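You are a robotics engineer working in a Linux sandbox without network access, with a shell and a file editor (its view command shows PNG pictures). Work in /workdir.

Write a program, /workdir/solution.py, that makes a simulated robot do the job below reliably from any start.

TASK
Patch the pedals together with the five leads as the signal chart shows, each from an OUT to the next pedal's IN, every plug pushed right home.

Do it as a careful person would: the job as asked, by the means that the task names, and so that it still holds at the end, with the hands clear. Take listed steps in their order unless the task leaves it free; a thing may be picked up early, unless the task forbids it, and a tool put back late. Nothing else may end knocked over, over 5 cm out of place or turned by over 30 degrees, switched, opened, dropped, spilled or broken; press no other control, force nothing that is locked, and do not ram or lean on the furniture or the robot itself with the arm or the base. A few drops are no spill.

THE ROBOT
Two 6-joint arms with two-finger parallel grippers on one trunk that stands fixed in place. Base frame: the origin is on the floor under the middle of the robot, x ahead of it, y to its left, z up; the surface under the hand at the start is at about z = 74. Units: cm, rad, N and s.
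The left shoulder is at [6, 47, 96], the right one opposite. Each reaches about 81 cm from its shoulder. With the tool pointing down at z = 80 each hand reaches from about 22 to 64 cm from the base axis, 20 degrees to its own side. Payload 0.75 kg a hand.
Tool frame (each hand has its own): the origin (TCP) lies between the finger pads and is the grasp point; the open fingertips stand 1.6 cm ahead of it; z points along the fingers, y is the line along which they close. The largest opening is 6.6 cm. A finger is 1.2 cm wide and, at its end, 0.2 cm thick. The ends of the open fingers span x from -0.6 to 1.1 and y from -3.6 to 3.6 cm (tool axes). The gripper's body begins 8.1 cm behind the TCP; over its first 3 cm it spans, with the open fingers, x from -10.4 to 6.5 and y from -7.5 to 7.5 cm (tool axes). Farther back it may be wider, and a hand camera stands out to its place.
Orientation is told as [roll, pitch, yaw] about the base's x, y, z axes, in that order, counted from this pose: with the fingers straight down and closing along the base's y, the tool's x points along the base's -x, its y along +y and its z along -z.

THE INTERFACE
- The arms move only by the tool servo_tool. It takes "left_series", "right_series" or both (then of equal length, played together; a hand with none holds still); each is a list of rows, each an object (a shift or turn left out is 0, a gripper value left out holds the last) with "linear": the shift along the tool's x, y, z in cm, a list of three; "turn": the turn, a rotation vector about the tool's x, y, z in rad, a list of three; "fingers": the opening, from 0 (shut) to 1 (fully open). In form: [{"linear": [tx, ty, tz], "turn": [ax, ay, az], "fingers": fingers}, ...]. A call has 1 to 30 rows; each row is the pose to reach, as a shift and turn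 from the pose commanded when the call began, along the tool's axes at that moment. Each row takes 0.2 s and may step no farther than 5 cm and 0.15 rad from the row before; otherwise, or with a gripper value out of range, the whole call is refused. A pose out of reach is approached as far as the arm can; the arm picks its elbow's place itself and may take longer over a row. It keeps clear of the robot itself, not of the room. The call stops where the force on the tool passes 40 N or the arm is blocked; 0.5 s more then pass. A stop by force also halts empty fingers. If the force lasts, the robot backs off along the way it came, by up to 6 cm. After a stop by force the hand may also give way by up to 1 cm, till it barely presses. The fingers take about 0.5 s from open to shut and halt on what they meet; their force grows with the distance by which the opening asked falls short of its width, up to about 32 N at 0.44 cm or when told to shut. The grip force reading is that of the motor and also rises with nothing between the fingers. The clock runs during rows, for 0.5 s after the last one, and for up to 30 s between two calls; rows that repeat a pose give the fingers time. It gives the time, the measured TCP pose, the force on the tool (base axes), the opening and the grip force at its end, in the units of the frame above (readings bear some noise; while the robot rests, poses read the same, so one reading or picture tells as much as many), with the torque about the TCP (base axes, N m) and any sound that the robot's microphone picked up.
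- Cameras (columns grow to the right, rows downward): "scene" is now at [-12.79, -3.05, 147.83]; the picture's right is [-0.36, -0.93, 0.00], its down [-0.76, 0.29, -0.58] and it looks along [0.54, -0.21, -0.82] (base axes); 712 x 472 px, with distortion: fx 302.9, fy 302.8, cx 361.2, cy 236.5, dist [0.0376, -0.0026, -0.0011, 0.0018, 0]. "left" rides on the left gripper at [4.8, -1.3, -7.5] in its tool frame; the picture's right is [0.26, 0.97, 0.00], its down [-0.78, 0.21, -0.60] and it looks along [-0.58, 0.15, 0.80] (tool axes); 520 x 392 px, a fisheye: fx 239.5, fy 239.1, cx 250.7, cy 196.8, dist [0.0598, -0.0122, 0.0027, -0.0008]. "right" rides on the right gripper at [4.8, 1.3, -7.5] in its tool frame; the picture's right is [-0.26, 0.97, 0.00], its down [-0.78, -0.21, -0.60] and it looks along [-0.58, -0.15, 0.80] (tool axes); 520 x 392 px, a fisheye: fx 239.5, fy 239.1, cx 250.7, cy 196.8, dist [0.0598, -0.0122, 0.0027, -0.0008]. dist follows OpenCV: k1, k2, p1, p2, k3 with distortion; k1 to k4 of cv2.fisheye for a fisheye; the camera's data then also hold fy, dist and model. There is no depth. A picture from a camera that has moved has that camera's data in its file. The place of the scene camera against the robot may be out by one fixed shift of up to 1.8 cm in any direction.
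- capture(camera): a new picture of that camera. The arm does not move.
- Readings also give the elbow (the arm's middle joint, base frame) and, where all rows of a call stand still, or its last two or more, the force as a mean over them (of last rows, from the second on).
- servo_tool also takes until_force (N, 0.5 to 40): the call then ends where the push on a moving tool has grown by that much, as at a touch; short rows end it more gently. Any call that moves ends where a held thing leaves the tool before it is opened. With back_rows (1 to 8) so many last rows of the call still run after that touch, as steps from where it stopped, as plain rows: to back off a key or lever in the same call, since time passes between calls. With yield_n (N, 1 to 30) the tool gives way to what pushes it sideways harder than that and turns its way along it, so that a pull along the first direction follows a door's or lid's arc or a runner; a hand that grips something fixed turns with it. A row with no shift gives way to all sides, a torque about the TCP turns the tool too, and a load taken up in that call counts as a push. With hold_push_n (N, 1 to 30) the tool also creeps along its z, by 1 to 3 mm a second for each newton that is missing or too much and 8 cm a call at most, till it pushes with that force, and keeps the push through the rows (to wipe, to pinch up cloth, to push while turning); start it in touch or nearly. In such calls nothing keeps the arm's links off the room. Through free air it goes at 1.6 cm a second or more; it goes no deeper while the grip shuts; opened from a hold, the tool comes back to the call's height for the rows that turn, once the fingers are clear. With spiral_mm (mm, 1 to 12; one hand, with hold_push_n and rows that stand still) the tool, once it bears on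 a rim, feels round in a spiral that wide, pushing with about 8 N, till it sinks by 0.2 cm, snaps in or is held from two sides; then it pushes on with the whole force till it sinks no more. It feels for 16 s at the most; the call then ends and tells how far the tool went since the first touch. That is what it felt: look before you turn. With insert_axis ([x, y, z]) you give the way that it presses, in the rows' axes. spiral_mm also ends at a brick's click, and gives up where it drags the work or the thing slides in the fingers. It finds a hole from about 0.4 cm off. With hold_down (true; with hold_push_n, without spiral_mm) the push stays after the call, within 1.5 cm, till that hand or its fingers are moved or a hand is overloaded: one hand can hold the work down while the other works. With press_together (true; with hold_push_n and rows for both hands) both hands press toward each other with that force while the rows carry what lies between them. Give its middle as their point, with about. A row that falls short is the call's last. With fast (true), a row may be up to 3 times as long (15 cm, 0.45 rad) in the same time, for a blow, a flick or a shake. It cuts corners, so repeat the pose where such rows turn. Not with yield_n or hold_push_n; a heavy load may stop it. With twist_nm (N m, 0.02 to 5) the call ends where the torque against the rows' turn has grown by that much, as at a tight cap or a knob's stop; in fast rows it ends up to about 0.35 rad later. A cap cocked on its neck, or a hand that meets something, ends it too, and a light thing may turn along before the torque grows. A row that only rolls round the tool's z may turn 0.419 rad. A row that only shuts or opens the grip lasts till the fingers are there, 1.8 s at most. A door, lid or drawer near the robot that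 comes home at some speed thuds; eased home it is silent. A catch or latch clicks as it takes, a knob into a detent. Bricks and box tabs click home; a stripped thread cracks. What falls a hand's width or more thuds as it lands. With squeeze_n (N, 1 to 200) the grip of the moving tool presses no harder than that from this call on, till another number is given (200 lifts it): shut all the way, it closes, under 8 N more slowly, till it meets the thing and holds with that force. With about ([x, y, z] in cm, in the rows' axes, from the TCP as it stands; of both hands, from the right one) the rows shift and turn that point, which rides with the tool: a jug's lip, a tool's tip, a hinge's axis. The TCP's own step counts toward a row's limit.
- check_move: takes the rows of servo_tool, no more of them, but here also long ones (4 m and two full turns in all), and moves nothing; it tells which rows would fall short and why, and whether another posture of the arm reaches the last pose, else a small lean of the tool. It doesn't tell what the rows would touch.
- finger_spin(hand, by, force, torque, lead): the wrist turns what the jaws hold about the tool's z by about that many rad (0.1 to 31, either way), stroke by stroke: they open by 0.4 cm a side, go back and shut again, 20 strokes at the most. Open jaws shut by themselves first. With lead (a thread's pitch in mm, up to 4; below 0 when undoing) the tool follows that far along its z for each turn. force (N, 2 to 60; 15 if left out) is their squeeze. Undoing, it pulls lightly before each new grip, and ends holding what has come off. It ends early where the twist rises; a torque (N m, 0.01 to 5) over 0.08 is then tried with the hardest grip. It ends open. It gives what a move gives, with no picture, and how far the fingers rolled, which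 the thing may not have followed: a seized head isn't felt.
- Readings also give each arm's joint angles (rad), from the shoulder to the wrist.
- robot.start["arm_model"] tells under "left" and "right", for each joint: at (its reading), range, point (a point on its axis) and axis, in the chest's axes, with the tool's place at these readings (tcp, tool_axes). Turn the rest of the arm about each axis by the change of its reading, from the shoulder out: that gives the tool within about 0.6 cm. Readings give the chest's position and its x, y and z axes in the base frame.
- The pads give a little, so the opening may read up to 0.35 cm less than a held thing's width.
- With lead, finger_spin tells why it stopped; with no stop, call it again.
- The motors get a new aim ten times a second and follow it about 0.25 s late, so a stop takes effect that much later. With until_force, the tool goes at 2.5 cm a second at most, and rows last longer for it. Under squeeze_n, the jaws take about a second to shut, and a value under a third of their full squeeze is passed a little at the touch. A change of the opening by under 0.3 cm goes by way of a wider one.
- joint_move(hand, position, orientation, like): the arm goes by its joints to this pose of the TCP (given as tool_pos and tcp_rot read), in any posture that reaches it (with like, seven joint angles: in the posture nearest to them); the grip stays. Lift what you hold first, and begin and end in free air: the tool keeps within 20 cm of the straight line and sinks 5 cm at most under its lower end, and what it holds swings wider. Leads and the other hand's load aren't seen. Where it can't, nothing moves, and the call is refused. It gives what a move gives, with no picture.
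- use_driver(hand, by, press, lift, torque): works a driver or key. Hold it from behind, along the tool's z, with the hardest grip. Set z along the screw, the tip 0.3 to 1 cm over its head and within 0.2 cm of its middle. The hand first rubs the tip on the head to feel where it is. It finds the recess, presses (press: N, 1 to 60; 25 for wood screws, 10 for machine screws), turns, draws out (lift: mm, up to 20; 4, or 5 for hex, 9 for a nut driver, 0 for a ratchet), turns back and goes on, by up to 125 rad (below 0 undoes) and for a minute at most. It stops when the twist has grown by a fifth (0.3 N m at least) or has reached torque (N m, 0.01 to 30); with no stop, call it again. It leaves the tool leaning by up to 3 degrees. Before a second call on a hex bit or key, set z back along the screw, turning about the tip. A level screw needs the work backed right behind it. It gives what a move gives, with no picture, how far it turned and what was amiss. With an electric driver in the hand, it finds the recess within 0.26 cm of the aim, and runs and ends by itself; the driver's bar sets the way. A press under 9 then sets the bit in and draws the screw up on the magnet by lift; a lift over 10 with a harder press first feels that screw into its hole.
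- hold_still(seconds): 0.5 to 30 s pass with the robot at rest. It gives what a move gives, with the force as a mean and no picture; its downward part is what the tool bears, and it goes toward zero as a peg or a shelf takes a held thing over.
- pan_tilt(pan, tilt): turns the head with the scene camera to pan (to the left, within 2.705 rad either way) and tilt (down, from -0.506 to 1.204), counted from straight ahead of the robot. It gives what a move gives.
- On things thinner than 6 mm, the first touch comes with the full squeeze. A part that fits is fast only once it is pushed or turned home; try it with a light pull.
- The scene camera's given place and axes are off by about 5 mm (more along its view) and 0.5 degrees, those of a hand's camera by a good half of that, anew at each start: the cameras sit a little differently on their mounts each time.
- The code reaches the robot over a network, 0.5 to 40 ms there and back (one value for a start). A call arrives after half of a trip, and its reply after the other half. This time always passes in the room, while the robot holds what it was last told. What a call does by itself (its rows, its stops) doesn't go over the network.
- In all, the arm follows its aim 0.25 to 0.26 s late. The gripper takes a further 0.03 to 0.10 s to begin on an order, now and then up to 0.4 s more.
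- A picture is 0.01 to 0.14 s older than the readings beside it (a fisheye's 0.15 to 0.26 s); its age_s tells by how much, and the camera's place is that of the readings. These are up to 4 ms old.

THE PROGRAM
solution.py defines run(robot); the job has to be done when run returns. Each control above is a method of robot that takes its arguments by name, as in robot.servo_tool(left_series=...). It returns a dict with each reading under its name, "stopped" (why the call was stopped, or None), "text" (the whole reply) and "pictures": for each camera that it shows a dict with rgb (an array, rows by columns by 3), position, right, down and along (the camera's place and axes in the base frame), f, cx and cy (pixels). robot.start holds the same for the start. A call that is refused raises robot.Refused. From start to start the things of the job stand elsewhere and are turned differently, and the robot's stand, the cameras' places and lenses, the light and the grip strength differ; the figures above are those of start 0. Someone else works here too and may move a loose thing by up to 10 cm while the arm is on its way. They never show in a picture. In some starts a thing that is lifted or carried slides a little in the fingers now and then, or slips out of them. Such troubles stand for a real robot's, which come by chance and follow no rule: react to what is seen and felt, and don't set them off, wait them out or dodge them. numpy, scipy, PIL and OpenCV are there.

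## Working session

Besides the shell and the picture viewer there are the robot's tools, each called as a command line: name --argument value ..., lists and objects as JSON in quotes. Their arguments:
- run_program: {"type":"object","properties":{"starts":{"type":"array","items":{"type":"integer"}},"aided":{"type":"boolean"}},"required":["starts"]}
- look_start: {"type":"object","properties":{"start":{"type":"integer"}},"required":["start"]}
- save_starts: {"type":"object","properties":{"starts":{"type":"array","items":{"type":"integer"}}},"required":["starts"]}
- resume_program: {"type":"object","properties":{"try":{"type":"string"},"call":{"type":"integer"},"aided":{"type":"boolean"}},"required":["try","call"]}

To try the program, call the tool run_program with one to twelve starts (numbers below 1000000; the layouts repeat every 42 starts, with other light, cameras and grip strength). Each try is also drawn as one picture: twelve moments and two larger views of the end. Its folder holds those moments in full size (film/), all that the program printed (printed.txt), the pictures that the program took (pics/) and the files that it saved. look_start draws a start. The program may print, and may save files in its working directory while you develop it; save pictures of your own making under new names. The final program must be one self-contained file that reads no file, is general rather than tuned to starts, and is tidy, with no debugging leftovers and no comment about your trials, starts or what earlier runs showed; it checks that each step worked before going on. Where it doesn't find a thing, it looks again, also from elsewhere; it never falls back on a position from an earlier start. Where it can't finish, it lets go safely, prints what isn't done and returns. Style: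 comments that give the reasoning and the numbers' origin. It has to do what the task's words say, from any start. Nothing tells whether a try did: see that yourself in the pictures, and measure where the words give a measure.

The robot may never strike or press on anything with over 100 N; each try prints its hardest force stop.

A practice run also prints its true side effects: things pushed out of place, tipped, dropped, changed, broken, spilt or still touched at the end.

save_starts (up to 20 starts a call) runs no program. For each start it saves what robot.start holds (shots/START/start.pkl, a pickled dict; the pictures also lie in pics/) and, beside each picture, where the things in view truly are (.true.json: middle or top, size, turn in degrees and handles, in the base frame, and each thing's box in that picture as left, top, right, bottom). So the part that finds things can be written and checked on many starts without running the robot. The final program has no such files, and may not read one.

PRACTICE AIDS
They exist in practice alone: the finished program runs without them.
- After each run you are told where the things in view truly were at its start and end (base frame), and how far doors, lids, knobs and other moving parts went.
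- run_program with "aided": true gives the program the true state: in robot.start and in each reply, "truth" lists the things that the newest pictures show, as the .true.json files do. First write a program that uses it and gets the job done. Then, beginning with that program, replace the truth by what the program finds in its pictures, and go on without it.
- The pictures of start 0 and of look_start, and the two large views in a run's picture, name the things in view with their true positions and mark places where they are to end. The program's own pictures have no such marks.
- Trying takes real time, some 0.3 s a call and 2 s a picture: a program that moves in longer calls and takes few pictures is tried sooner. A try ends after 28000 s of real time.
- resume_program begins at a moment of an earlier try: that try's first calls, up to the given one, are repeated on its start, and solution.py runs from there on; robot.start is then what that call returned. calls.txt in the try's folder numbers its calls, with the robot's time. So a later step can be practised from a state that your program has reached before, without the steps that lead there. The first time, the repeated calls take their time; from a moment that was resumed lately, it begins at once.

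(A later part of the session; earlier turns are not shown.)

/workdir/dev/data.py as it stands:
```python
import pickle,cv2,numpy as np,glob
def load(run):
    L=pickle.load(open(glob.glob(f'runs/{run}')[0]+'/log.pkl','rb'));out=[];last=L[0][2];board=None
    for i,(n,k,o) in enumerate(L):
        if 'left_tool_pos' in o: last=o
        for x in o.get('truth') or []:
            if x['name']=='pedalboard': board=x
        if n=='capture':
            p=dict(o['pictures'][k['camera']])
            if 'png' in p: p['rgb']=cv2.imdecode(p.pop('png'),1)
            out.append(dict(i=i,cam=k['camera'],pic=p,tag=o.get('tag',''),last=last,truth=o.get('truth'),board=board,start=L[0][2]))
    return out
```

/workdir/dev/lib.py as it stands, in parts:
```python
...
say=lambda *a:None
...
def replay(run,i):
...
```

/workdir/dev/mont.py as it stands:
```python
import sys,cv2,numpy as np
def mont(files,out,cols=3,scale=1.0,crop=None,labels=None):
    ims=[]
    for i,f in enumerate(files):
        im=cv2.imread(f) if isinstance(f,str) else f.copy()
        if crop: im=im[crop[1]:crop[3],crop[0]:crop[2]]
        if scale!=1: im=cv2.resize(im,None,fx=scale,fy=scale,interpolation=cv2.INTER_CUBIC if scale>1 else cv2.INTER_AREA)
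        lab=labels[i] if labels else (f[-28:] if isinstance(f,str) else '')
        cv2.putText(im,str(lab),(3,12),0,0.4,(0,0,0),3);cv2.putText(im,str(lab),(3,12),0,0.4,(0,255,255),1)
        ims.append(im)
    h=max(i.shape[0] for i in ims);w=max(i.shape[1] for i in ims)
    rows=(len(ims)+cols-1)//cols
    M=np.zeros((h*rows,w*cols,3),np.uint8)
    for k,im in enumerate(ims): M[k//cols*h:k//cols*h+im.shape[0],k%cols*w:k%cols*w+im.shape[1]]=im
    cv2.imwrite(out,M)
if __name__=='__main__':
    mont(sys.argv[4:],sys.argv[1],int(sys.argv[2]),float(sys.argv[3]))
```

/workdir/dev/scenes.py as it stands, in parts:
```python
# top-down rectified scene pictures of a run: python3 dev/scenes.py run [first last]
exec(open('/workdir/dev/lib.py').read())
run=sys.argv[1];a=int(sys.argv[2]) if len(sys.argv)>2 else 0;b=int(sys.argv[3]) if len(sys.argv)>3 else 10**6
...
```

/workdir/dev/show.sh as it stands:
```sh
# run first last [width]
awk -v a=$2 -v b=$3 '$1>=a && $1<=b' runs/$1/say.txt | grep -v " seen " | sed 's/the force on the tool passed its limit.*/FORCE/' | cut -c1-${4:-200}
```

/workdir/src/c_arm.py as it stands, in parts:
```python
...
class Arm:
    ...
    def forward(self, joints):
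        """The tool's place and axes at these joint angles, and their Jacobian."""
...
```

View /workdir/runs/013_start0/film.png

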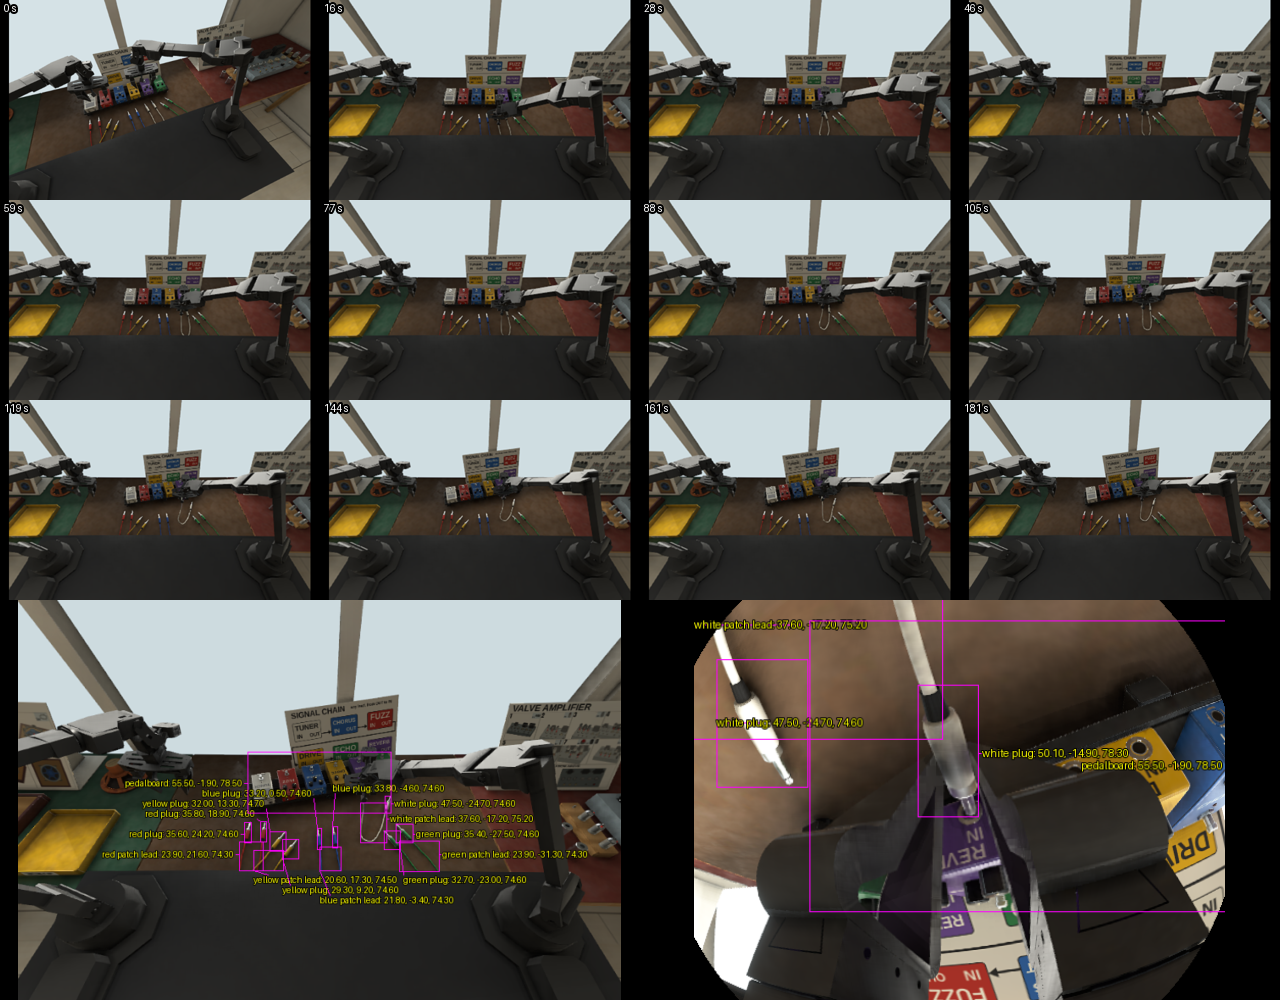

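```bash
cd /workdir && grep -l REP runs/*/say.txt; grep -h REP $(grep -l REP runs/*/say.txt | head -1) | cut -c1-120 | head -75
```

```text
runs/016_start108/say.txt
runs/016_start110/say.txt
39 REP red start A [30.7 23.7 74.7] B-A 2.7 4.4 z 74.6 head -32 tilt 90 B 33.4 28.1
40 REP red up A [30.6 23.7 78.9] B-A 2.8 4.4 z 74.6 head -15 tilt 90 B 33.4 28.1
41 REP red up A [30.5 23.6 83. ] B-A 3.0 4.7 z 74.7 head -13 tilt 90 B 33.5 28.3
42 REP red up A [30.6 23.6 87. ] B-A 3.0 5.0 z 74.6 head -13 tilt 90 B 33.6 28.6
43 REP red up A [30.7 23.6 91. ] B-A 4.5 6.4 z 74.7 head 82 tilt 83 B 35.2 30.0
44 REP red up A [30.6 23.6 94.9] B-A 2.8 6.4 z 75.0 head 82 tilt 77 B 33.4 30.0
45 REP red up A [30.5 23.6 99. ] B-A -2.4 5.7 z 76.0 head 92 tilt 58 B 28.1 29.3
46 REP red a over A [35.3 33.4 99. ] B-A -6.8 -1.6 z 76.4 head 93 tilt 49 B 28.5 31.8
47 REP red a down A [35.4 33.3 93.2] B-A -6.8 -0.9 z 75.7 head 37 tilt 63 B 28.6 32.4
48 REP red a down A [35.4 33.4 89.2] B-A -3.4 -1.8 z 74.9 head -13 tilt 79 B 32.0 31.6
49 REP red a down A [35.4 33.3 85. ] B-A -3.4 -2.0 z 74.9 head -21 tilt 79 B 32.0 31.3
50 REP red a high A [36.4 33.4 83.1] B-A -0.1 -2.4 z 74.6 head -30 tilt 90 B 36.3 31.0
51 REP red a stage A [36.6 33.3 78.8] B-A -0.5 -2.6 z 74.7 head -30 tilt 90 B 36.1 30.7
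52 REP red a HOME A [43.4 33.3 78.6] B-A -1.7 -3.4 z 74.7 head -42 tilt 90 B 41.7 29.9
54 REP red b over A [35.3 39.2 99.2] B-A -2.3 -1.2 z 76.0 head 90 tilt 57 B 33.0 38.0
55 REP red b down A [35.3 39.4 93.2] B-A -2.7 -0.9 z 75.2 head 26 tilt 73 B 32.6 38.5
56 REP red b down A [35.4 39.4 89.1] B-A -2.5 -1.0 z 75.0 head -5 tilt 78 B 32.9 38.4
57 REP red b down A [35.4 39.3 85.1] B-A -2.6 -1.2 z 74.9 head -11 tilt 79 B 32.8 38.1
58 REP red b high A [36.4 33.4 83.1] B-A 0.7 5.1 z 74.6 head 2 tilt 90 B 37.1 38.5
59 REP red b stage A [36.4 33.3 78.6] B-A 0.8 4.7 z 74.6 head 2 tilt 90 B 37.2 38.0
60 REP red b HOME A [43.5 33.2 78.8] B-A -2.6 6.9 z 74.7 head 12 tilt 90 B 40.9 40.1
62 REP red c over A [31.3 43.3 98.9] B-A -1.4 0.4 z 75.9 head 95 tilt 59 B 29.9 43.7
63 REP red c down A [31.3 43.4 93.1] B-A -1.2 0.1 z 76.1 head 9 tilt 56 B 30.1 43.5
64 REP red c down A [31.4 43.3 89.1] B-A -1.6 0.1 z 75.9 head -1 tilt 60 B 29.8 43.4
65 REP red c down A [31.3 43.2 85.1] B-A -1.9 0.3 z 75.8 head -5 tilt 62 B 29.4 43.5
66 REP red c high A [36.3 33.4 83.1] B-A -1.7 10.5 z 74.6 head 27 tilt 90 B 34.6 43.9
67 REP red c stage A [36.4 33.2 78.7] B-A -1.6 10.2 z 74.6 head 27 tilt 90 B 34.8 43.4
68 REP red c HOME A [43.5 33.3 78.8] B-A -7.8 11.6 z 74.7 head 43 tilt 90 B 35.7 44.9
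70 REP red d over A [29.2 37.4 98.9] B-A -2.0 5.5 z 75.9 head 92 tilt 58 B 27.2 42.9
71 REP red d down A [29.6 37.2 93.3] B-A -2.2 5.4 z 76.1 head 53 tilt 56 B 27.4 42.6
72 REP red d down A [29.5 37.3 89.1] B-A -2.0 4.7 z 76.1 head 26 tilt 55 B 27.5 42.0
73 REP red d down A [29.5 37.4 85.1] B-A -1.9 4.3 z 76.1 head 5 tilt 56 B 27.6 41.7
74 REP red d high A [36.5 33.4 83.1] B-A -3.7 11.3 z 74.6 head 38 tilt 90 B 32.8 44.7
75 REP red d stage A [36.5 33.2 78.8] B-A -3.4 11.1 z 74.7 head 37 tilt 90 B 33.1 44.3
76 REP red d HOME A [43.4 33.3 78.8] B-A -9.6 12.4 z 74.7 head 51 tilt 90 B 33.8 45.7
78 REP red end A [39.6 33.2 75.2] B-A -6.5 10.7 z 74.6 head 45 tilt 90 B 33.1 43.9
94 REP green start A [ 37.1 -27.2  74.7] B-A 0.6 5.2 z 74.6 head -7 tilt 90 B 37.7 32.4
95 REP green up A [ 36.9 -27.4  78.6] B-A 0.8 5.1 z 74.7 head -7 tilt 90 B 37.7 32.5
96 REP green up A [ 37.2 -27.2  83. ] B-A 0.5 5.7 z 74.6 head 2 tilt 90 B 37.7 32.9
97 REP green up A [ 37.2 -27.2  86.9] B-A 0.6 5.7 z 74.7 head 12 tilt 83 B 37.8 32.9
98 REP green up A [ 37.3 -27.   91. ] B-A 0.5 5.8 z 74.8 head 27 tilt 82 B 37.8 32.8
99 REP green up A [ 37.3 -27.3  94.9] B-A 0.7 5.5 z 75.3 head 61 tilt 72 B 38.0 32.8
100 REP green up A [ 37.4 -27.2  99. ] B-A -2.6 5.1 z 76.1 head -261 tilt 56 B 34.8 32.3
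101 REP green a over A [ 36.2 -32.6  99.1] B-A -1.9 0.9 z 76.0 head -248 tilt 57 B 34.3 33.5
102 REP green a down A [ 36.  -32.6  93.1] B-A -2.4 1.1 z 75.2 head 52 tilt 73 B 33.6 33.7
103 REP green a down A [ 36.  -32.6  89. ] B-A -2.5 1.5 z 74.8 head 7 tilt 82 B 33.5 34.1
104 REP green a down A [ 35.9 -32.6  85.1] B-A -1.4 1.6 z 74.7 head -6 tilt 83 B 34.5 34.2
105 REP green a high A [ 36.8 -32.5  83.1] B-A -0.6 2.0 z 74.6 head -11 tilt 90 B 36.2 34.5
106 REP green a stage A [ 36.7 -32.7  78.6] B-A -0.6 1.5 z 74.7 head -11 tilt 90 B 36.1 34.2
107 REP green a HOME A [ 43.7 -32.6  78.5] B-A -1.2 3.1 z 74.7 head -9 tilt 90 B 42.5 35.7
109 REP green b over A [ 36.1 -38.7  99.1] B-A -1.8 0.4 z 76.1 head -262 tilt 56 B 34.3 39.1
110 REP green b down A [ 36.  -38.7  93.1] B-A -2.2 0.5 z 75.2 head 48 tilt 72 B 33.8 39.2
111 REP green b down A [ 35.9 -38.5  89.1] B-A -2.2 0.8 z 74.8 head 12 tilt 82 B 33.7 39.3
112 REP green b down A [ 35.9 -38.6  85.1] B-A -1.4 0.9 z 74.7 head -10 tilt 83 B 34.5 39.5
113 REP green b high A [ 36.8 -32.8  83. ] B-A -1.4 6.8 z 74.6 head 9 tilt 90 B 35.4 39.6
114 REP green b stage A [ 36.7 -32.6  78.7] B-A -1.3 6.6 z 74.7 head 11 tilt 90 B 35.4 39.2
115 REP green b HOME A [ 43.6 -32.5  78.5] B-A -5.0 9.3 z 74.7 head 26 tilt 90 B 38.6 41.8
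117 REP green c over A [ 32.2 -42.7  99.1] B-A -1.6 1.3 z 76.0 head -261 tilt 56 B 30.6 44.0
118 REP green c down A [ 32.  -42.7  93.2] B-A -1.6 1.2 z 75.6 head 57 tilt 65 B 30.4 43.9
119 REP green c down A [ 32.  -42.6  89.1] B-A -1.3 1.0 z 75.6 head 18 tilt 65 B 30.7 43.6
120 REP green c down A [ 31.9 -42.6  85.1] B-A -1.3 0.7 z 75.5 head 5 tilt 67 B 30.6 43.3
121 REP green c high A [ 36.7 -32.7  82.9] B-A -2.7 11.1 z 74.6 head 30 tilt 90 B 34.0 43.8
122 REP green c stage A [ 36.8 -32.6  78.7] B-A -2.6 10.8 z 74.7 head 30 tilt 90 B 34.2 43.4
123 REP green c HOME A [ 43.6 -32.4  78.5] B-A -8.8 12.1 z 74.7 head 46 tilt 90 B 34.8 44.5
125 REP green d over A [ 30.1 -36.6  99.1] B-A -2.0 6.1 z 76.0 head -253 tilt 57 B 28.1 42.7
126 REP green d down A [ 30.  -36.5  93.2] B-A -1.8 5.9 z 76.0 head 65 tilt 58 B 28.2 42.4
127 REP green d down A [ 30.  -36.7  89.2] B-A -1.7 5.0 z 75.9 head 34 tilt 58 B 28.3 41.7
128 REP green d down A [ 29.9 -36.7  85.2] B-A -1.8 4.4 z 75.9 head 7 tilt 60 B 28.1 41.1
129 REP green d high A [ 36.7 -32.7  82.9] B-A -4.0 10.9 z 74.6 head 36 tilt 90 B 32.7 43.6
130 REP green d stage A [ 36.7 -32.6  78.6] B-A -3.8 10.7 z 74.7 head 36 tilt 90 B 32.9 43.3
131 REP green d HOME A [ 43.7 -32.6  78.5] B-A -9.9 12.2 z 74.7 head 50 tilt 90 B 33.8 44.8
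133 REP green end A [ 39.8 -32.5  75.1] B-A -6.5 10.8 z 74.6 head 44 tilt 90 B 33.3 43.3
```

```bash
cd /workdir && cat dev/stat.py; python3 dev/stat.py 017; grep -h -B9 -A3 "passed its limit" runs/017_start1{09,11,20,21}/say.txt | grep -v " to \[" | sed 's/the force on the tool passed its limit.*/FORCE/' | cut -c1-150 | head -120
```

```text
import sys,glob,re,numpy as np
np.set_printoptions(suppress=True,precision=2,linewidth=200)
aim=[];seat=[];snap=[];hand=[]
for d in sorted(sum([glob.glob('runs/'+p+'*') for p in sys.argv[1:]],[])):
    L=open(d+'/say.txt').read().split('\n');P=[];sn=None
    for l in L:
        w=l.split()
        if len(w)<2: continue
        m=re.search(r'TRUE d (\S+) l (\S+) v (\S+) yaw (\S+) tilt (\S+)',l);t=[float(x) for x in m.groups()] if m else None
        if w[1]=='aim':
            v=[float(x) for x in re.findall(r'\[(.*?)\]',l)[0].split()];aim.append(v+t);P=[];sn=None
        if w[1]=='push':
            P.append((int(w[0]),float(w[2]),float(w[4]),t[0],np.linalg.norm([float(x) for x in re.findall(r'\[(.*?)\]',l)[2].split()])))
            if sn and len(P)>1 and P[-2][0]==sn: snap.append((P[-2][1],P[-2][2],P[-1][2]-P[-2][2],P[-1][3]-P[-2][3],P[-2][4],P[-1][4],len(P)))
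        if 'heard: snap' in l: sn=int(w[0])
        if w[1]=='seat':
            v=[float(x) for x in re.findall(r'\[(.*?)\]',l)[0].split()];s=float(l.split(']')[1].split()[0]);seat.append((v[0],v[1],s,t[0]))
        if w[1]=='in':
            v=[float(x) for x in re.findall(r'\[(.*?)\]',l)[0].split()];hand.append((v[0],v[4],float(w[-1])))
def q(n,A,names):
    A=np.array(A);print(n,len(A))
    for k,x in enumerate(names): print('  %-10s'%x,np.percentile(A[:,k],(0,5,25,50,75,95,100)))
q('aim',aim,'d l v Td Tl Tv yaw tilt'.split());q('snap',snap,'force depth gain truegain F0 F1 calls'.split());q('seat',seat,'along left score true'.split());q('hand',hand,'along nod score'.split())
aim 46
  d          [-0.71 -0.61 -0.54 -0.52 -0.47 -0.43 -0.36]
  l          [-0.13 -0.1  -0.04  0.    0.07  0.12  0.17]
  v          [-0.16 -0.1  -0.04 -0.01  0.03  0.1   0.13]
  Td         [-1.09 -0.85 -0.74 -0.61 -0.54 -0.38 -0.3 ]
  Tl         [-0.2  -0.18 -0.1  -0.03  0.05  0.15  0.21]
  Tv         [-0.2  -0.17  0.    0.06  0.1   0.23  0.34]
  yaw        [-2.   -1.    0.    0.    0.75  2.    2.  ]
  tilt       [86. 89. 90. 90. 90. 91. 93.]
snap 44
  force      [ 6.   8.   8.  10.  10.  11.7 12. ]
  depth      [2.86 2.94 3.02 3.1  3.2  3.36 3.44]
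  gain       [-0.02 -0.01  0.01  0.06  0.14  0.2   0.51]
  truegain   [-0.33 -0.15  0.    0.    0.1   0.11  0.2 ]
  F0         [18.14 24.76 28.17 30.19 33.01 36.67 39.86]
  F1         [ 1.73  2.42  6.52 32.09 36.03 37.99 40.62]
  calls      [13.   14.   15.   16.   17.   17.85 24.  ]
seat 88
  along      [-0.97 -0.09  0.1   0.13  0.15  0.2   0.23]
  left       [-0.18 -0.12 -0.08 -0.03  0.03  0.07  0.11]
  score      [0.62 0.65 0.72 0.77 0.81 0.82 0.83]
  true       [1.9  2.8  2.9  2.99 3.02 3.1  3.2 ]
hand 96
  along      [-0.15 -0.09 -0.03  0.    0.03  0.12  2.1 ]
  nod        [-0.38 -0.07 -0.03 -0.01  0.    0.01  0.02]
  score      [0.42 0.51 0.61 0.66 0.72 0.77 0.8 ]
55   push 2 depth 1.15 off [-0.14 -0.18] rot [0.2 0.3 0. ] [-16.  17.   3.] TRUE d 1.09 l -0.00 v -0.38 yaw 0 tilt 93
56   push 4 depth 1.22 off [-0.12 -0.18] rot [ 0.1  0.4 -0. ] [-17.  12.   3.] TRUE d 1.19 l -0.01 v -0.38 yaw 0 tilt 93
57   push 6 depth 1.62 off [-0.   -0.05] rot [-0.   0.1  0.1] [-14.  10.   2.] TRUE d 1.60 l 0.02 v -0.16 yaw -1 tilt 91
58   push 6 depth 1.95 off [-0.03  0.  ] rot [-0.2  0.3  0.4] [-22.  17.   3.] TRUE d 1.89 l -0.03 v 0.00 yaw 0 tilt 90
59   push 6 depth 1.97 off [-0.13 -0.07] rot [-0.1  0.4  0.1] [-24.  19.   4.] TRUE d 1.89 l 0.03 v -0.16 yaw 1 tilt 91
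60   push 8 depth 2.05 off [-0.13 -0.03] rot [-0.   0.4  0.2] [-19.  10.   4.] TRUE d 1.99 l 0.02 v -0.16 yaw 1 tilt 91
61   push 10 depth 2.43 off [-0.05  0.04] rot [ 0.1  0.1 -0.2] [-23.  14.   4.] TRUE d 2.29 l -0.05 v 0.00 yaw 0 tilt 90
62      | heard: snap
62   push 10 depth 3.05 off [-0.06  0.05] rot [-0.  -0.3  0.2] [-25.  18.   3.] TRUE d 2.89 l 0.03 v 0.00 yaw 0 tilt 90
63      | stopped in row 4 (left hand): FORCE
63   push 10 depth 3.07 off [-0.09  0.02] rot [0.3 0.3 0.1] [ 3. -4.  2.] TRUE d 2.99 l 0.09 v 0.00 yaw 1 tilt 90
67   rings [4, 6, 7] [5] moved [-0.26 -0.03  0.    0.01]
--
230   push 2 depth 1.94 off [-0.03 -0.06] rot [0.  0.5 0.3] [-21.  18.   5.] TRUE d 1.81 l 0.04 v -0.16 yaw 1 tilt 91
231   push 4 depth 1.98 off [-0.07 -0.06] rot [0.  0.7 0.4] [-22.  16.   6.] TRUE d 1.91 l 0.03 v -0.16 yaw 1 tilt 91
232   push 6 depth 2.03 off [-0.09 -0.06] rot [0.1 0.7 0.5] [-22.  13.   6.] TRUE d 1.91 l 0.03 v -0.16 yaw 1 tilt 91
233   push 8 depth 2.08 off [-0.09 -0.07] rot [0.  0.6 0.5] [-21.   9.   4.] TRUE d 2.01 l 0.03 v -0.16 yaw 1 tilt 91
234   push 10 depth 2.34 off [-0.07 -0.07] rot [-0.1  0.3  0.4] [-25.  14.   4.] TRUE d 2.21 l 0.02 v -0.16 yaw 1 tilt 91
235   push 10 depth 2.57 off [-0.06 -0.07] rot [-0.1  0.3  0.3] [-28.  16.   4.] TRUE d 2.51 l 0.01 v -0.16 yaw 1 tilt 91
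236   push 10 depth 2.94 off [-0.05 -0.08] rot [-0.2  0.1  0.3] [-29.  19.   2.] TRUE d 2.81 l 0.00 v -0.16 yaw 1 tilt 91
237      | heard: snap
237   push 10 depth 3.12 off [-0.07 -0.07] rot [-0.1  0.1  0.3] [-33.  21.   4.] TRUE d 3.02 l 0.09 v -0.16 yaw 1 tilt 91
238      | stopped in row 3 (left hand): FORCE
238   push 10 depth 3.11 off [-0.05 -0.06] rot [0.2 0.2 0.3] [-3.  4.  2.] TRUE d 3.02 l 0.09 v -0.06 yaw 1 tilt 91
242   rings [] [2, 3, 4, 5] moved [-0.2   0.02  0.   -0.  ]
--
275   push 2 depth 1.29 off [ 0.12 -0.27] rot [-0.2  0.6 -0. ] [-12.  -7.   5.] TRUE d 1.20 l 0.15 v -0.22 yaw 1 tilt 92
276   push 4 depth 1.42 off [ 0.08 -0.29] rot [-0.3  0.3  0.1] [-14. -10.   3.] TRUE d 1.30 l 0.15 v -0.22 yaw 1 tilt 92
277   push 6 depth 1.93 off [ 0.   -0.06] rot [ 0.1 -0.1 -0. ] [-16.  -9.   2.] TRUE d 1.80 l -0.03 v 0.00 yaw 0 tilt 90
278   push 6 depth 2.06 off [ 0.09 -0.12] rot [ 0.   0.1 -0.2] [-24. -16.   2.] TRUE d 1.90 l 0.00 v 0.00 yaw -1 tilt 90
279   push 8 depth 2.13 off [ 0.09 -0.11] rot [ 0.   0.3 -0.2] [-24. -14.   4.] TRUE d 2.00 l -0.00 v 0.00 yaw -1 tilt 90
280   push 10 depth 2.50 off [ 0.04 -0.12] rot [0.  0.1 0.2] [-20. -11.   1.] TRUE d 2.30 l 0.05 v 0.00 yaw 0 tilt 90
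281   push 10 depth 2.97 off [ 0.05 -0.14] rot [ 0.1 -0.3 -0. ] [-23. -13.   1.] TRUE d 2.80 l 0.03 v -0.06 yaw 0 tilt 91
282      | heard: snap
282   push 10 depth 3.18 off [ 0.07 -0.13] rot [ 0.   0.2 -0.1] [-33. -22.   4.] TRUE d 3.00 l 0.03 v 0.00 yaw 0 tilt 90
283      | stopped in row 4 (right hand): FORCE
283   push 10 depth 3.16 off [ 0.1  -0.13] rot [-0.   0.4 -0.1] [-3. -4.  0.] TRUE d 3.00 l 0.03 v 0.00 yaw 0 tilt 90
287   rings [7] [4, 5, 6] moved [-0.16 -0.02  0.    0.01]
--
364   push 0 depth 1.75 off [ 0.01 -0.05] rot [ 0.1  0.6 -0.3] [-15. -17.   4.] TRUE d 1.57 l 0.07 v 0.00 yaw 0 tilt 90
365   push 0 depth 1.89 off [ 0.02 -0.02] rot [ 0.1  0.8 -0.4] [-19. -18.   5.] TRUE d 1.77 l 0.07 v 0.00 yaw 0 tilt 90
366   push 2 depth 1.92 off [ 0.02 -0.01] rot [ 0.1  0.8 -0.7] [-13. -11.   5.] TRUE d 1.77 l 0.00 v 0.00 yaw -1 tilt 90
367   push 4 depth 2.00 off [ 0.02 -0.05] rot [-0.   0.8 -0.7] [-20. -17.   4.] TRUE d 1.87 l 0.00 v 0.00 yaw -1 tilt 90
368   push 6 depth 2.10 off [ 0.05 -0.05] rot [ 0.1  0.7 -1. ] [-14.  -6.   7.] TRUE d 1.97 l -0.00 v 0.00 yaw -1 tilt 90
369   push 8 depth 2.44 off [-0.   -0.07] rot [ 0.2  0.4 -0.4] [-18.  -9.   4.] TRUE d 2.27 l 0.05 v 0.00 yaw 0 tilt 90
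370   push 8 depth 2.73 off [-0.01 -0.08] rot [ 0.3  0.2 -0.5] [-24. -16.   3.] TRUE d 2.57 l 0.04 v 0.00 yaw 0 tilt 90
371      | heard: snap
371   push 8 depth 3.13 off [-0.   -0.08] rot [ 0.4  0.  -0.4] [-25. -17.   2.] TRUE d 2.97 l 0.02 v 0.00 yaw 0 tilt 90
372      | stopped in row 4 (right hand): FORCE
372   push 8 depth 3.13 off [ 0.04 -0.07] rot [-0.   0.5 -0.5] [-3. -2.  3.] TRUE d 2.97 l 0.02 v 0.00 yaw 0 tilt 90
376   rings [8, 9] [4, 5, 6, 7] moved [-0.18 -0.1   0.   -0.01]
--
406   push 0 depth 1.81 off [ 0.06 -0.02] rot [-0.1  0.6 -0.1] [-20. -13.   5.] TRUE d 1.68 l 0.00 v 0.00 yaw -1 tilt 90
407   push 0 depth 1.89 off [ 0.09 -0.1 ] rot [-0.3  0.9 -0.3] [-22. -16.   5.] TRUE d 1.78 l 0.00 v -0.06 yaw -1 tilt 91
408   push 2 depth 1.92 off [ 0.09 -0.09] rot [-0.3  1.  -0. ] [-14.  -8.   5.] TRUE d 1.78 l 0.00 v -0.06 yaw -1 tilt 91
409   push 4 depth 2.03 off [ 0.09 -0.13] rot [-0.1  0.8 -0.2] [-14.  -6.   6.] TRUE d 1.88 l -0.00 v -0.16 yaw -1 tilt 91
410   push 6 depth 2.08 off [ 0.08 -0.13] rot [ 0.1  0.8 -0.1] [-19.  -7.   7.] TRUE d 1.98 l -0.01 v -0.16 yaw -1 tilt 91
411   push 8 depth 2.27 off [ 0.06 -0.11] rot [ 0.1  0.6 -0.2] [-28. -15.   2.] TRUE d 2.08 l -0.01 v -0.16 yaw -1 tilt 91
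412   push 8 depth 2.56 off [ 0.07 -0.11] rot [ 0.1  0.4 -0.2] [-28. -16.   3.] TRUE d 2.38 l -0.02 v -0.16 yaw -1 tilt 91
413      | heard: snap
413   push 8 depth 3.01 off [ 0.06 -0.11] rot [ 0.3  0.3 -0.2] [-27. -14.   3.] TRUE d 2.88 l -0.04 v -0.16 yaw -1 tilt 91
414      | stopped in row 4 (right hand): FORCE
414   push 8 depth 3.08 off [ 0.06 -0.11] rot [-0.1  0.7 -0.2] [2. 2. 2.] TRUE d 2.98 l -0.04 v -0.06 yaw -1 tilt 91
418   rings [9] [6, 7, 8] moved [-0.09 -0.03  0.    0.  ]
--
58   push 2 depth 1.83 off [ 0.03 -0.06] rot [-0.2  0.1 -0. ] [-19. -16.   2.] TRUE d 1.66 l -0.01 v -0.06 yaw 0 tilt 91
59   push 2 depth 2.03 off [ 0.08 -0.05] rot [-0.2  0.4 -0.3] [-22. -19.   4.] TRUE d 1.77 l 0.03 v 0.00 yaw -1 tilt 90
60   push 2 depth 2.06 off [ 0.08 -0.06] rot [-0.3  0.5 -0.2] [-24. -20.   5.] TRUE d 1.87 l 0.02 v -0.06 yaw -1 tilt 91
61   push 4 depth 2.09 off [ 0.09 -0.06] rot [-0.2  0.7 -0.2] [-24. -18.   6.] TRUE d 1.87 l 0.02 v -0.06 yaw -1 tilt 91
62   push 6 depth 2.18 off [ 0.11 -0.08] rot [-0.1  0.7 -0.2] [-28. -22.   5.] TRUE d 1.97 l 0.02 v -0.06 yaw -1 tilt 91
63   push 8 depth 2.48 off [ 0.08 -0.11] rot [0.1 0.3 0. ] [-18.  -7.   3.] TRUE d 2.26 l 0.00 v -0.16 yaw -1 tilt 91
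64   push 8 depth 2.70 off [ 0.08 -0.1 ] rot [0.2 0.3 0.2] [-28. -18.   3.] TRUE d 2.46 l -0.01 v -0.16 yaw -1 tilt 91
65      | heard: snap
65   push 8 depth 3.00 off [ 0.07 -0.09] rot [0.3 0.2 0.1] [-28. -18.   4.] TRUE d 2.76 l -0.02 v -0.16 yaw -1 tilt 91
66      | stopped in row 4 (right hand): FORCE
66   push 8 depth 3.14 off [ 0.03 -0.07] rot [ 0.1  0.4 -0.1] [-7. -6.  0.] TRUE d 2.96 l -0.04 v -0.06 yaw -1 tilt 91
70   rings [6, 7, 9] [8] moved [ 0.08  0.01  0.   -0.01]
--
100   push 2 depth 1.50 off [ 0.07 -0.26] rot [-0.1  0.9 -0.3] [-12.  -6.   4.] TRUE d 1.19 l -0.06 v -0.38 yaw -1 tilt 93
101   push 4 depth 1.84 off [ 0.04 -0.17] rot [-0.   0.6 -0. ] [-16.  -6.   2.] TRUE d 1.59 l -0.08 v -0.22 yaw -1 tilt 92
102   push 4 depth 2.00 off [ 0.07 -0.18] rot [-0.1  0.7 -0.1] [-24. -13.   3.] TRUE d 1.69 l 0.01 v -0.22 yaw -1 tilt 92
103   push 4 depth 2.05 off [ 0.06 -0.17] rot [-0.1  0.7 -0. ] [-22. -10.   4.] TRUE d 1.79 l 0.01 v -0.22 yaw -1 tilt 92
104   push 6 depth 2.09 off [ 0.08 -0.16] rot [-0.   0.8 -0.2] [-24. -10.   5.] TRUE d 1.79 l 0.01 v -0.22 yaw -1 tilt 92
105   push 8 depth 2.20 off [ 0.07 -0.15] rot [ 0.1  0.8 -0.1] [-29. -12.   6.] TRUE d 1.89 l 0.00 v -0.22 yaw -1 tilt 92
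106   push 10 depth 2.67 off [ 0.07 -0.09] rot [ 0.2  0.4 -0.4] [-25. -12.   1.] TRUE d 2.39 l -0.02 v -0.06 yaw -1 tilt 91
107      | heard: snap
107   push 10 depth 3.22 off [ 0.05 -0.09] rot [ 0.2  0.1 -0. ] [-27. -11.   2.] TRUE d 2.89 l -0.05 v -0.06 yaw -1 tilt 91
108      | stopped in row 4 (right hand): FORCE
108   push 10 depth 3.43 off [ 0.   -0.04] rot [ 0.2  0.3 -0.3] [-0.  1.  2.] TRUE d 2.99 l -0.05 v 0.00 yaw -1 tilt 90
112   rings [9, 10] [11] moved [-0.05 -0.1   0.    0.01]
--
403   push 0 depth 1.05 off [-0.11 -0.05] rot [0.3 0.6 0.2] [-16.  16.   4.] TRUE d 1.10 l -0.04 v 0.00 yaw 1 tilt 90
404   push 0 depth 1.10 off [-0.13 -0.06] rot [0.3 0.8 0.2] [-17.  16.   4.] TRUE d 1.10 l -0.04 v 0.00 yaw 1 tilt 90
405   push 2 depth 1.29 off [-0.15 -0.08] rot [0.1 0.5 0.5] [-9.  6.  3.] TRUE d 1.30 l -0.04 v 0.00 yaw 1 tilt 90
406   push 2 depth 1.36 off [-0.13 -0.1 ] rot [0.  0.4 0.4] [-16.  13.   4.] TRUE d 1.40 l -0.04 v 0.00 yaw 1 tilt 90
407   push 4 depth 1.70 off [-0.11 -0.1 ] rot [0.1 0.3 0.3] [-7.  2.  4.] TRUE d 1.70 l -0.04 v 0.00 yaw 1 tilt 90
408   push 4 depth 1.76 off [-0.16 -0.08] rot [0.1 0.6 0.4] [-24.  20.   5.] TRUE d 1.80 l -0.04 v 0.00 yaw 1 tilt 90
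409   push 6 depth 1.77 off [-0.16 -0.08] rot [0.1 0.6 0.6] [-15.   7.   4.] TRUE d 1.80 l -0.04 v 0.00 yaw 1 tilt 90
410   push 8 depth 1.81 off [-0.19 -0.08] rot [0.2 0.8 0.9] [-16.   6.   5.] TRUE d 1.80 l 0.02 v 0.00 yaw 2 tilt 90
411   push 10 depth 1.84 off [-0.19 -0.09] rot [0.1 0.8 1.1] [-32.  19.   7.] TRUE d 1.90 l -0.08 v 0.00 yaw 2 tilt 90
412      | stopped in row 4 (left hand): FORCE
412   push 12 depth 1.95 off [-0.16 -0.03] rot [0.3 0.9 1.3] [-3.  2.  3.] TRUE d 1.90 l 0.02 v 0.06 yaw 2 tilt 89
416   rings [] [2, 3, 4, 5] moved [-0.11  0.11  0.    0.  ]
--
419   held 1.18 [-0.08  0.03  0.    0.01  0.  ] 0.61 nod -0.03 [(26.0, 13.6, 74.7, 82.0, 90), (42.2, -4.0, 78.6, 2.0, 90)]
420   push 0 depth 1.95 off [-0.23 -0.02] rot [-0.2  0.1 -0.3] [-16.  15.   3.] TRUE d 1.90 l -0.04 v -0.06 yaw 1 tilt 91
421   push 2 depth 1.96 off [-0.23 -0.03] rot [ 0.1  0.4 -0.4] [-10.   7.   4.] TRUE d 1.90 l -0.04 v -0.06 yaw 1 tilt 91
422   push 4 depth 1.98 off [-0.26 -0.03] rot [-0.1  0.5 -0.1] [-18.  14.   5.] TRUE d 1.90 l -0.04 v -0.06 yaw 1 tilt 91
423   push 6 depth 2.02 off [-0.26 -0.06] rot [ 0.1  0.4 -0.1] [-15.   7.   5.] TRUE d 1.90 l -0.04 v -0.06 yaw 1 tilt 91
424   push 8 depth 2.07 off [-0.27 -0.07] rot [-0.1  0.3 -0. ] [-26.  17.   5.] TRUE d 2.00 l -0.04 v -0.06 yaw 1 tilt 91
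425   push 10 depth 2.13 off [-0.24 -0.1 ] rot [0.  0.2 0. ] [-26.  16.   3.] TRUE d 2.00 l -0.04 v -0.16 yaw 1 tilt 91
426   push 12 depth 2.58 off [-0.23 -0.03] rot [-0.2 -0.1  0.6] [-31.  18.   4.] TRUE d 2.40 l -0.04 v 0.00 yaw 1 tilt 90
427      | stopped in row 2 (left hand): FORCE
427   push 12 depth 2.68 off [-0.23  0.04] rot [-0.3  0.2  1. ] [ 3. -3.  4.] TRUE d 2.40 l 0.02 v 0.00 yaw 2 tilt 90
431   rings [] [2, 3, 4, 5] moved [ 0.07  0.07  0.   -0.  ]
--
61   push 0 depth 1.81 off [ 0.01 -0.13] rot [0.3 0.6 0.2] [-20.  11.   6.] TRUE d 1.70 l 0.00 v -0.22 yaw 0 tilt 92
62   push 2 depth 1.86 off [-0.   -0.11] rot [0.3 0.8 0.3] [-11.   3.   7.] TRUE d 1.70 l 0.06 v -0.22 yaw 1 tilt 92
63   push 4 depth 1.94 off [-0.01 -0.13] rot [0.3 0.7 0.2] [-24.  12.   6.] TRUE d 1.80 l 0.00 v -0.22 yaw 0 tilt 92
64   push 6 depth 1.99 off [-0.01 -0.13] rot [0.3 0.7 0.1] [-24.  10.   6.] TRUE d 1.80 l 0.00 v -0.22 yaw 0 tilt 92
```

```bash
cd /workdir && python3 - <<'E'
exec(open('dev/lib.py').read())
import re
E=[];Q=[]
for r in ('109','111','120','121','128'):
    for l in open(f'runs/017_start{r}/say.txt'):
        if ' to [' in l:
            v=[np.array(x.split(),float) for x in re.findall(r'\[(.*?)\]',l)]
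            E.append(np.linalg.norm(v[1]));Q.append(np.abs(v[3]))
            if E[-1]>.9: print(r,l[:140])
print(np.percentile(E,(50,90,99,100)),np.percentile(Q,(50,90,99,100),axis=0))
J,L=replay('017_start109',100)
a=J.arms[0];print(a.pivots,a.shafts,a.limits,a.tool[0])
for e in (.33,.42,.5,.6,.7,.8,1.):
    q=a.zero.copy();q[2]=e;p,ax,_=a.forward(q);print(e,np.linalg.norm(p-20*ax[:,2]-a.pivots[1]))
E
grep -h " seat " runs/017_start1*/say.txt | awk '{print}' | sed 's/\[ */[/' | sort -t'[' -k2 -n | head -12; grep -h "touch " runs/017_start1*/say.txt | awk '{printf "%s/%s ",$3,$5}'
```

```text
109 66 left to [44.8  0.8 86.7] err [ 0.29 -0.14  1.11] rot [-0.8 -1.2  0.5] dq [  1. -16.  -1. -15.  -6.  17.] way [-1 -1 -1  1  1 -1] c [-1. -
109 70 left to [33.  13.2 83.3] err [ 0.12 -0.39  0.99] rot [-0.9 -2.1 -0.3] dq [ 12. -24.   6. -24.  -9.  23.] way [ 1  1  1 -1 -1  1] c [  4. 
109 201 left to [36.  -4.  83.5] err [-0.75 -0.5   0.27] rot [-0.7 -0.2  0.5] dq [16. -6.  3. -2. -2. 27.] way [ 1  1  1 -1 -1  1] c [  2.   3. 
109 286 right to [45.  -5.4 86.8] err [0.16 0.02 1.14] rot [ 0.6 -1.5  0.1] dq [  2. -25.  11. -18. -11.  10.] way [ 1 -1  1  1  1  1] c [-0. -6
109 290 right to [ 33.3 -13.5  83.3] err [0.23 0.53 1.14] rot [ 0.5 -2.  -0.1] dq [ 12. -17. -12. -23.   9.  24.] way [ 1  1  1 -1 -1  1] c [ 3.
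111 69 right to [47.4 -4.9 86.8] err [0.2  0.45 0.94] rot [ 1.3 -1.  -0.1] dq [  3. -11.  -6.   0. -10.   5.] way [ 1 -1  1  1  1  1] c [-1. -5.
111 73 right to [ 40.  -18.1  83.3] err [0.3  0.52 1.12] rot [ 0.5 -1.7 -0.1] dq [ 10. -16. -13. -18.  10.  20.] way [ 1  1  1 -1 -1  1] c [ 5. 
121 118 left to [38.   3.4 83.3] err [-0.12 -0.69  1.11] rot [-0.6 -1.7 -0.1] dq [ 17. -13.  -9. -28.   5.  28.] way [ 1  1  1 -1 -1  1] c [ 1. 
121 201 left to [50.1 34.5 83.3] err [ 0.23 -0.8   0.62] rot [-0.5 -0.5 -0.3] dq [ 14.  -5. -14.   6.   9.   6.] way [ 1  1  1 -1 -1  1] c [  6.
121 376 right to [ 40.3 -22.9  83.3] err [0.08 0.89 0.83] rot [ 1.4 -0.9 -0.7] dq [ 13. -11. -13.   2.   1.  24.] way [ 1  1  1 -1 -1  1] c [ 6.
121 436 right to [ 37.9 -12.1  83.3] err [0.06 0.65 0.68] rot [ 0.2 -1.1  0.5] dq [ 13.  -5. -14. -21.   4.  16.] way [ 1  1  1 -1 -1  1] c [  5
128 239 right to [45.1 -0.4 90.6] err [-1.49 -2.02 -1.23] rot [-1.1  0.2 -0.2] dq [  2.  18. -13.  -8.  14.   5.] way [ 1  1  1 -1 -1  1] c [  1
128 271 right to [45.1 -0.4 90.6] err [-1.24 -2.08 -0.76] rot [-0.4  0.  -0. ] dq [-4.  7. -8. -4.  7. -4.] way [ 1  1  1 -1 -1  1] c [  4. -14.
128 280 left to [48.1  9.8 77.6] err [-0.29 -0.8   0.37] rot [-0.8 -0.3 -0.5] dq [13. -4. -6.  3. -4.  5.] way [-1 -1  1 -1 -1 -1] c [-6. -9. -2
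128 281 left to [48.1  9.8 77.1] err [-0.27 -0.78  0.63] rot [-0.9 -0.4 -0.5] dq [ 12. -10.  -3.   4.  -3.   2.] way [-1  1  1 -1 -1  1] c [-6. 
128 287 right to [45.1 -0.4 90.6] err [-1.36 -1.95 -1.72] rot [-0.8  0.2 -0. ] dq [-0. 22. -3. -6. -3. -0.] way [ 1  1  1 -1 -1  1] c [  2. -11.
128 297 right to [45.1 -0.4 90.6] err [-1.3  -2.21 -2.21] rot [-1.3  1.2 -0.2] dq [ -6.  39. -20.   3.  14.  -3.] way [ 1  1  1 -1 -1  1] c [  5
128 300 left to [49.  10.2 83.6] err [ 0.2  -0.35  0.87] rot [-0.1 -1.4 -0.2] dq [  8. -10.  -7. -26.   5.  18.] way [ 1  1  1 -1 -1  1] c [ 1. 
128 306 left to [48.2 10.2 77.6] err [-0.47 -1.19  0.42] rot [-1.1 -0.5 -0.3] dq [21. -2. -9. -0. -3. 19.] way [-1 -1  1  0 -1 -1] c [ -8.   1. 
128 307 left to [48.2 10.2 77.1] err [-0.41 -1.06  0.71] rot [-1.1 -0.5 -0.7] dq [ 17. -11.  -4.   6.  -5.   3.] way [-1  1  1 -1 -1 -1] c [ -8.
128 313 right to [45.1 -0.5 90.6] err [-0.84 -1.59 -0.03] rot [ 0.3 -0.1 -0.3] dq [ -6. -36.  60.   2. -28.   0.] way [ 1  1 -1 -1 -1  1] c [  3
128 315 right to [ 33. -44. 100.] err [0.87 0.39 0.67] rot [ 0.6 -1.7  0.1] dq [  5.   6. -28.   5.  -9.   3.] way [-1 -1  1 -1  1 -1] c [  2. -
128 316 left to [41.5 -0.1 83.4] err [-0.16 -0.44  0.92] rot [-0.5 -0.3 -0.1] dq [  7. -12.  -9.  -3.   9.  11.] way [ 1  1  1  1 -1 -1] c [-0. 
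128 332 right to [45.1 -0.4 90.6] err [-1.08 -1.93 -1.62] rot [-0.7  0.4  0.1] dq [ -5.  43. -49.  -2.  20.  -7.] way [ 1  1  1  1 -1  1] c [  3
128 341 left to [49.8  9.7 77.4] err [-1.02 -0.81 -0.04] rot [-0.1  0.2 -1.2] dq [23. -6. 13.  3. -5.  3.] way [-1  1 -1  1  1  1] c [-8.  2. -1
128 342 left to [49.8  9.7 76.9] err [-0.43 -0.98  0.3 ] rot [-1.  -0.1 -0.9] dq [14. -5. -4. 11. -8. -3.] way [-1  1 -1 -1 -1  0] c [-8.  2. -1
128 343 left to [49.8  9.7 76.5] err [-0.4  -0.92  0.63] rot [-0.9 -0.2 -0.8] dq [ 14. -11.  -3.   9.  -2.  -4.] way [-1  1  1 -1  1  1] c [-8. 
128 347 left to [41.8  4.2 78.4] err [ 0.63  0.79 -0.36] rot [ 0.7 -0.   0.6] dq [-16.   6.   4.  -9.   0.  -0.] way [-1  1  1 -1 -1  1] c [-8. 
[0.18 0.47 1.31 3.38] [[ 2.    2.    3.    4.    4.    5.  ]
 [ 7.    7.    9.   13.   10.   15.  ]
 [17.   17.86 14.   28.   16.86 28.  ]
 [23.   43.   60.   35.   28.   39.  ]]
[[  6.01  47.    91.2 ]
 [  6.01  47.    96.  ]
 [ 17.96  29.92 118.38]
 [ 29.42  13.53 118.69]
 [ 35.16   5.34 118.85]
 [ 35.05   5.48 108.37]] [[ 0.    0.   -1.  ]
 [ 0.82  0.57  0.  ]
 [ 0.82  0.57  0.  ]
 [-0.57  0.82 -0.02]
 [ 0.82  0.57 -0.  ]
 [ 0.01 -0.01  1.  ]] [[-3.05  3.05]
 [-1.82  1.22]
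 [ 0.03  3.11]
 [-3.05  3.05]
 [-1.83  2.2 ]
 [-3.05  3.05]] [34.96  5.6  98.87]
0.33 60.45313627629861
0.42 60.2101326435578
0.5 59.89177824187119
0.6 59.359183971594966
0.7 58.67823744222132
0.8 57.85064118717746
1.0 55.764137952528
416   seat 4 [-0.97 -0.04  0.    0.    0.  ] 0.8 TRUE d 1.90 l -0.10 v 0.00 yaw 0 tilt 90
245   seat 4 [-0.35  0.04  0.   -0.01  0.  ] 0.82 TRUE d 2.47 l -0.10 v 0.00 yaw -1 tilt 90
487   seat 4 [-0.35  0.    0.   -0.01  0.  ] 0.75 TRUE d 2.39 l -0.02 v 0.00 yaw 0 tilt 90
431   seat 4 [-0.32 -0.18  0.    0.01  0.  ] 0.75 TRUE d 2.40 l -0.04 v 0.00 yaw 1 tilt 90
513   seat 11 [-0.15  0.05  0.   -0.02  0.  ] 0.78 TRUE d 2.83 l -0.02 v 0.00 yaw 0 tilt 90
113   seat 11 [0.03  0.11  0.   -0.01  0.  ] 0.77 TRUE d 2.90 l 0.00 v 0.00 yaw 0 tilt 90
287   seat 6 [0.03  0.01  0.   -0.02  0.  ] 0.82 TRUE d 3.00 l 0.03 v -0.06 yaw 0 tilt 91
70   seat 8 [0.03  0.08  0.   -0.03  0.  ] 0.81 TRUE d 2.91 l -0.08 v 0.00 yaw -1 tilt 90
198   seat 6 [0.05 -0.04  0.   -0.01  0.  ] 0.81 TRUE d 2.95 l -0.05 v -0.06 yaw 1 tilt 91
242   seat 6 [0.05 0.03 0.   0.01 0.  ] 0.83 TRUE d 3.10 l -0.04 v 0.00 yaw 1 tilt 90
284   seat 5 [0.05 -0.1   0.   -0.02  0.  ] 0.72 TRUE d 2.95 l -0.05 v -0.06 yaw 1 tilt 91
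195   seat 7 [0.08 0.01 0.   0.01 0.  ] 0.79 TRUE d 2.96 l 0.03 v 0.00 yaw 0 tilt 90
0.90/0.60 0.28/0.60 0.27/0.28 0.25/0.27 0.26/0.25 0.30/0.60 0.23/0.30 0.21/0.23 0.17/0.21 0.17/0.17 0.02/0.60 0.01/0.02 0.06/0.01 0.02/0.01 0.84/0.60 0.28/0.60 0.23/0.28 0.21/0.23 0.27/0.21 0.49/0.21 0.13/0.60 0.11/0.13 0.11/0.11 0.12/0.11 0.39/0.11 0.13/0.11 0.23/0.11 0.21/0.60 0.32/0.21 0.28/0.21 0.12/0.60 0.13/0.12 0.12/0.12 0.23/0.12 0.25/0.12 0.15/0.12 0.02/0.60 0.07/0.02 0.93/0.02 0.04/0.02 0.06/0.02 0.12/0.60 0.17/0.12 7.13/0.12 0.06/0.60 0.11/0.06 0.05/0.06 0.16/0.05 0.07/0.60 0.11/0.07 0.08/0.07 0.07/0.07 0.16/0.07 0.38/0.60 1.49/0.38 1.66/0.38 1.74/0.38 1.27/0.38 
```

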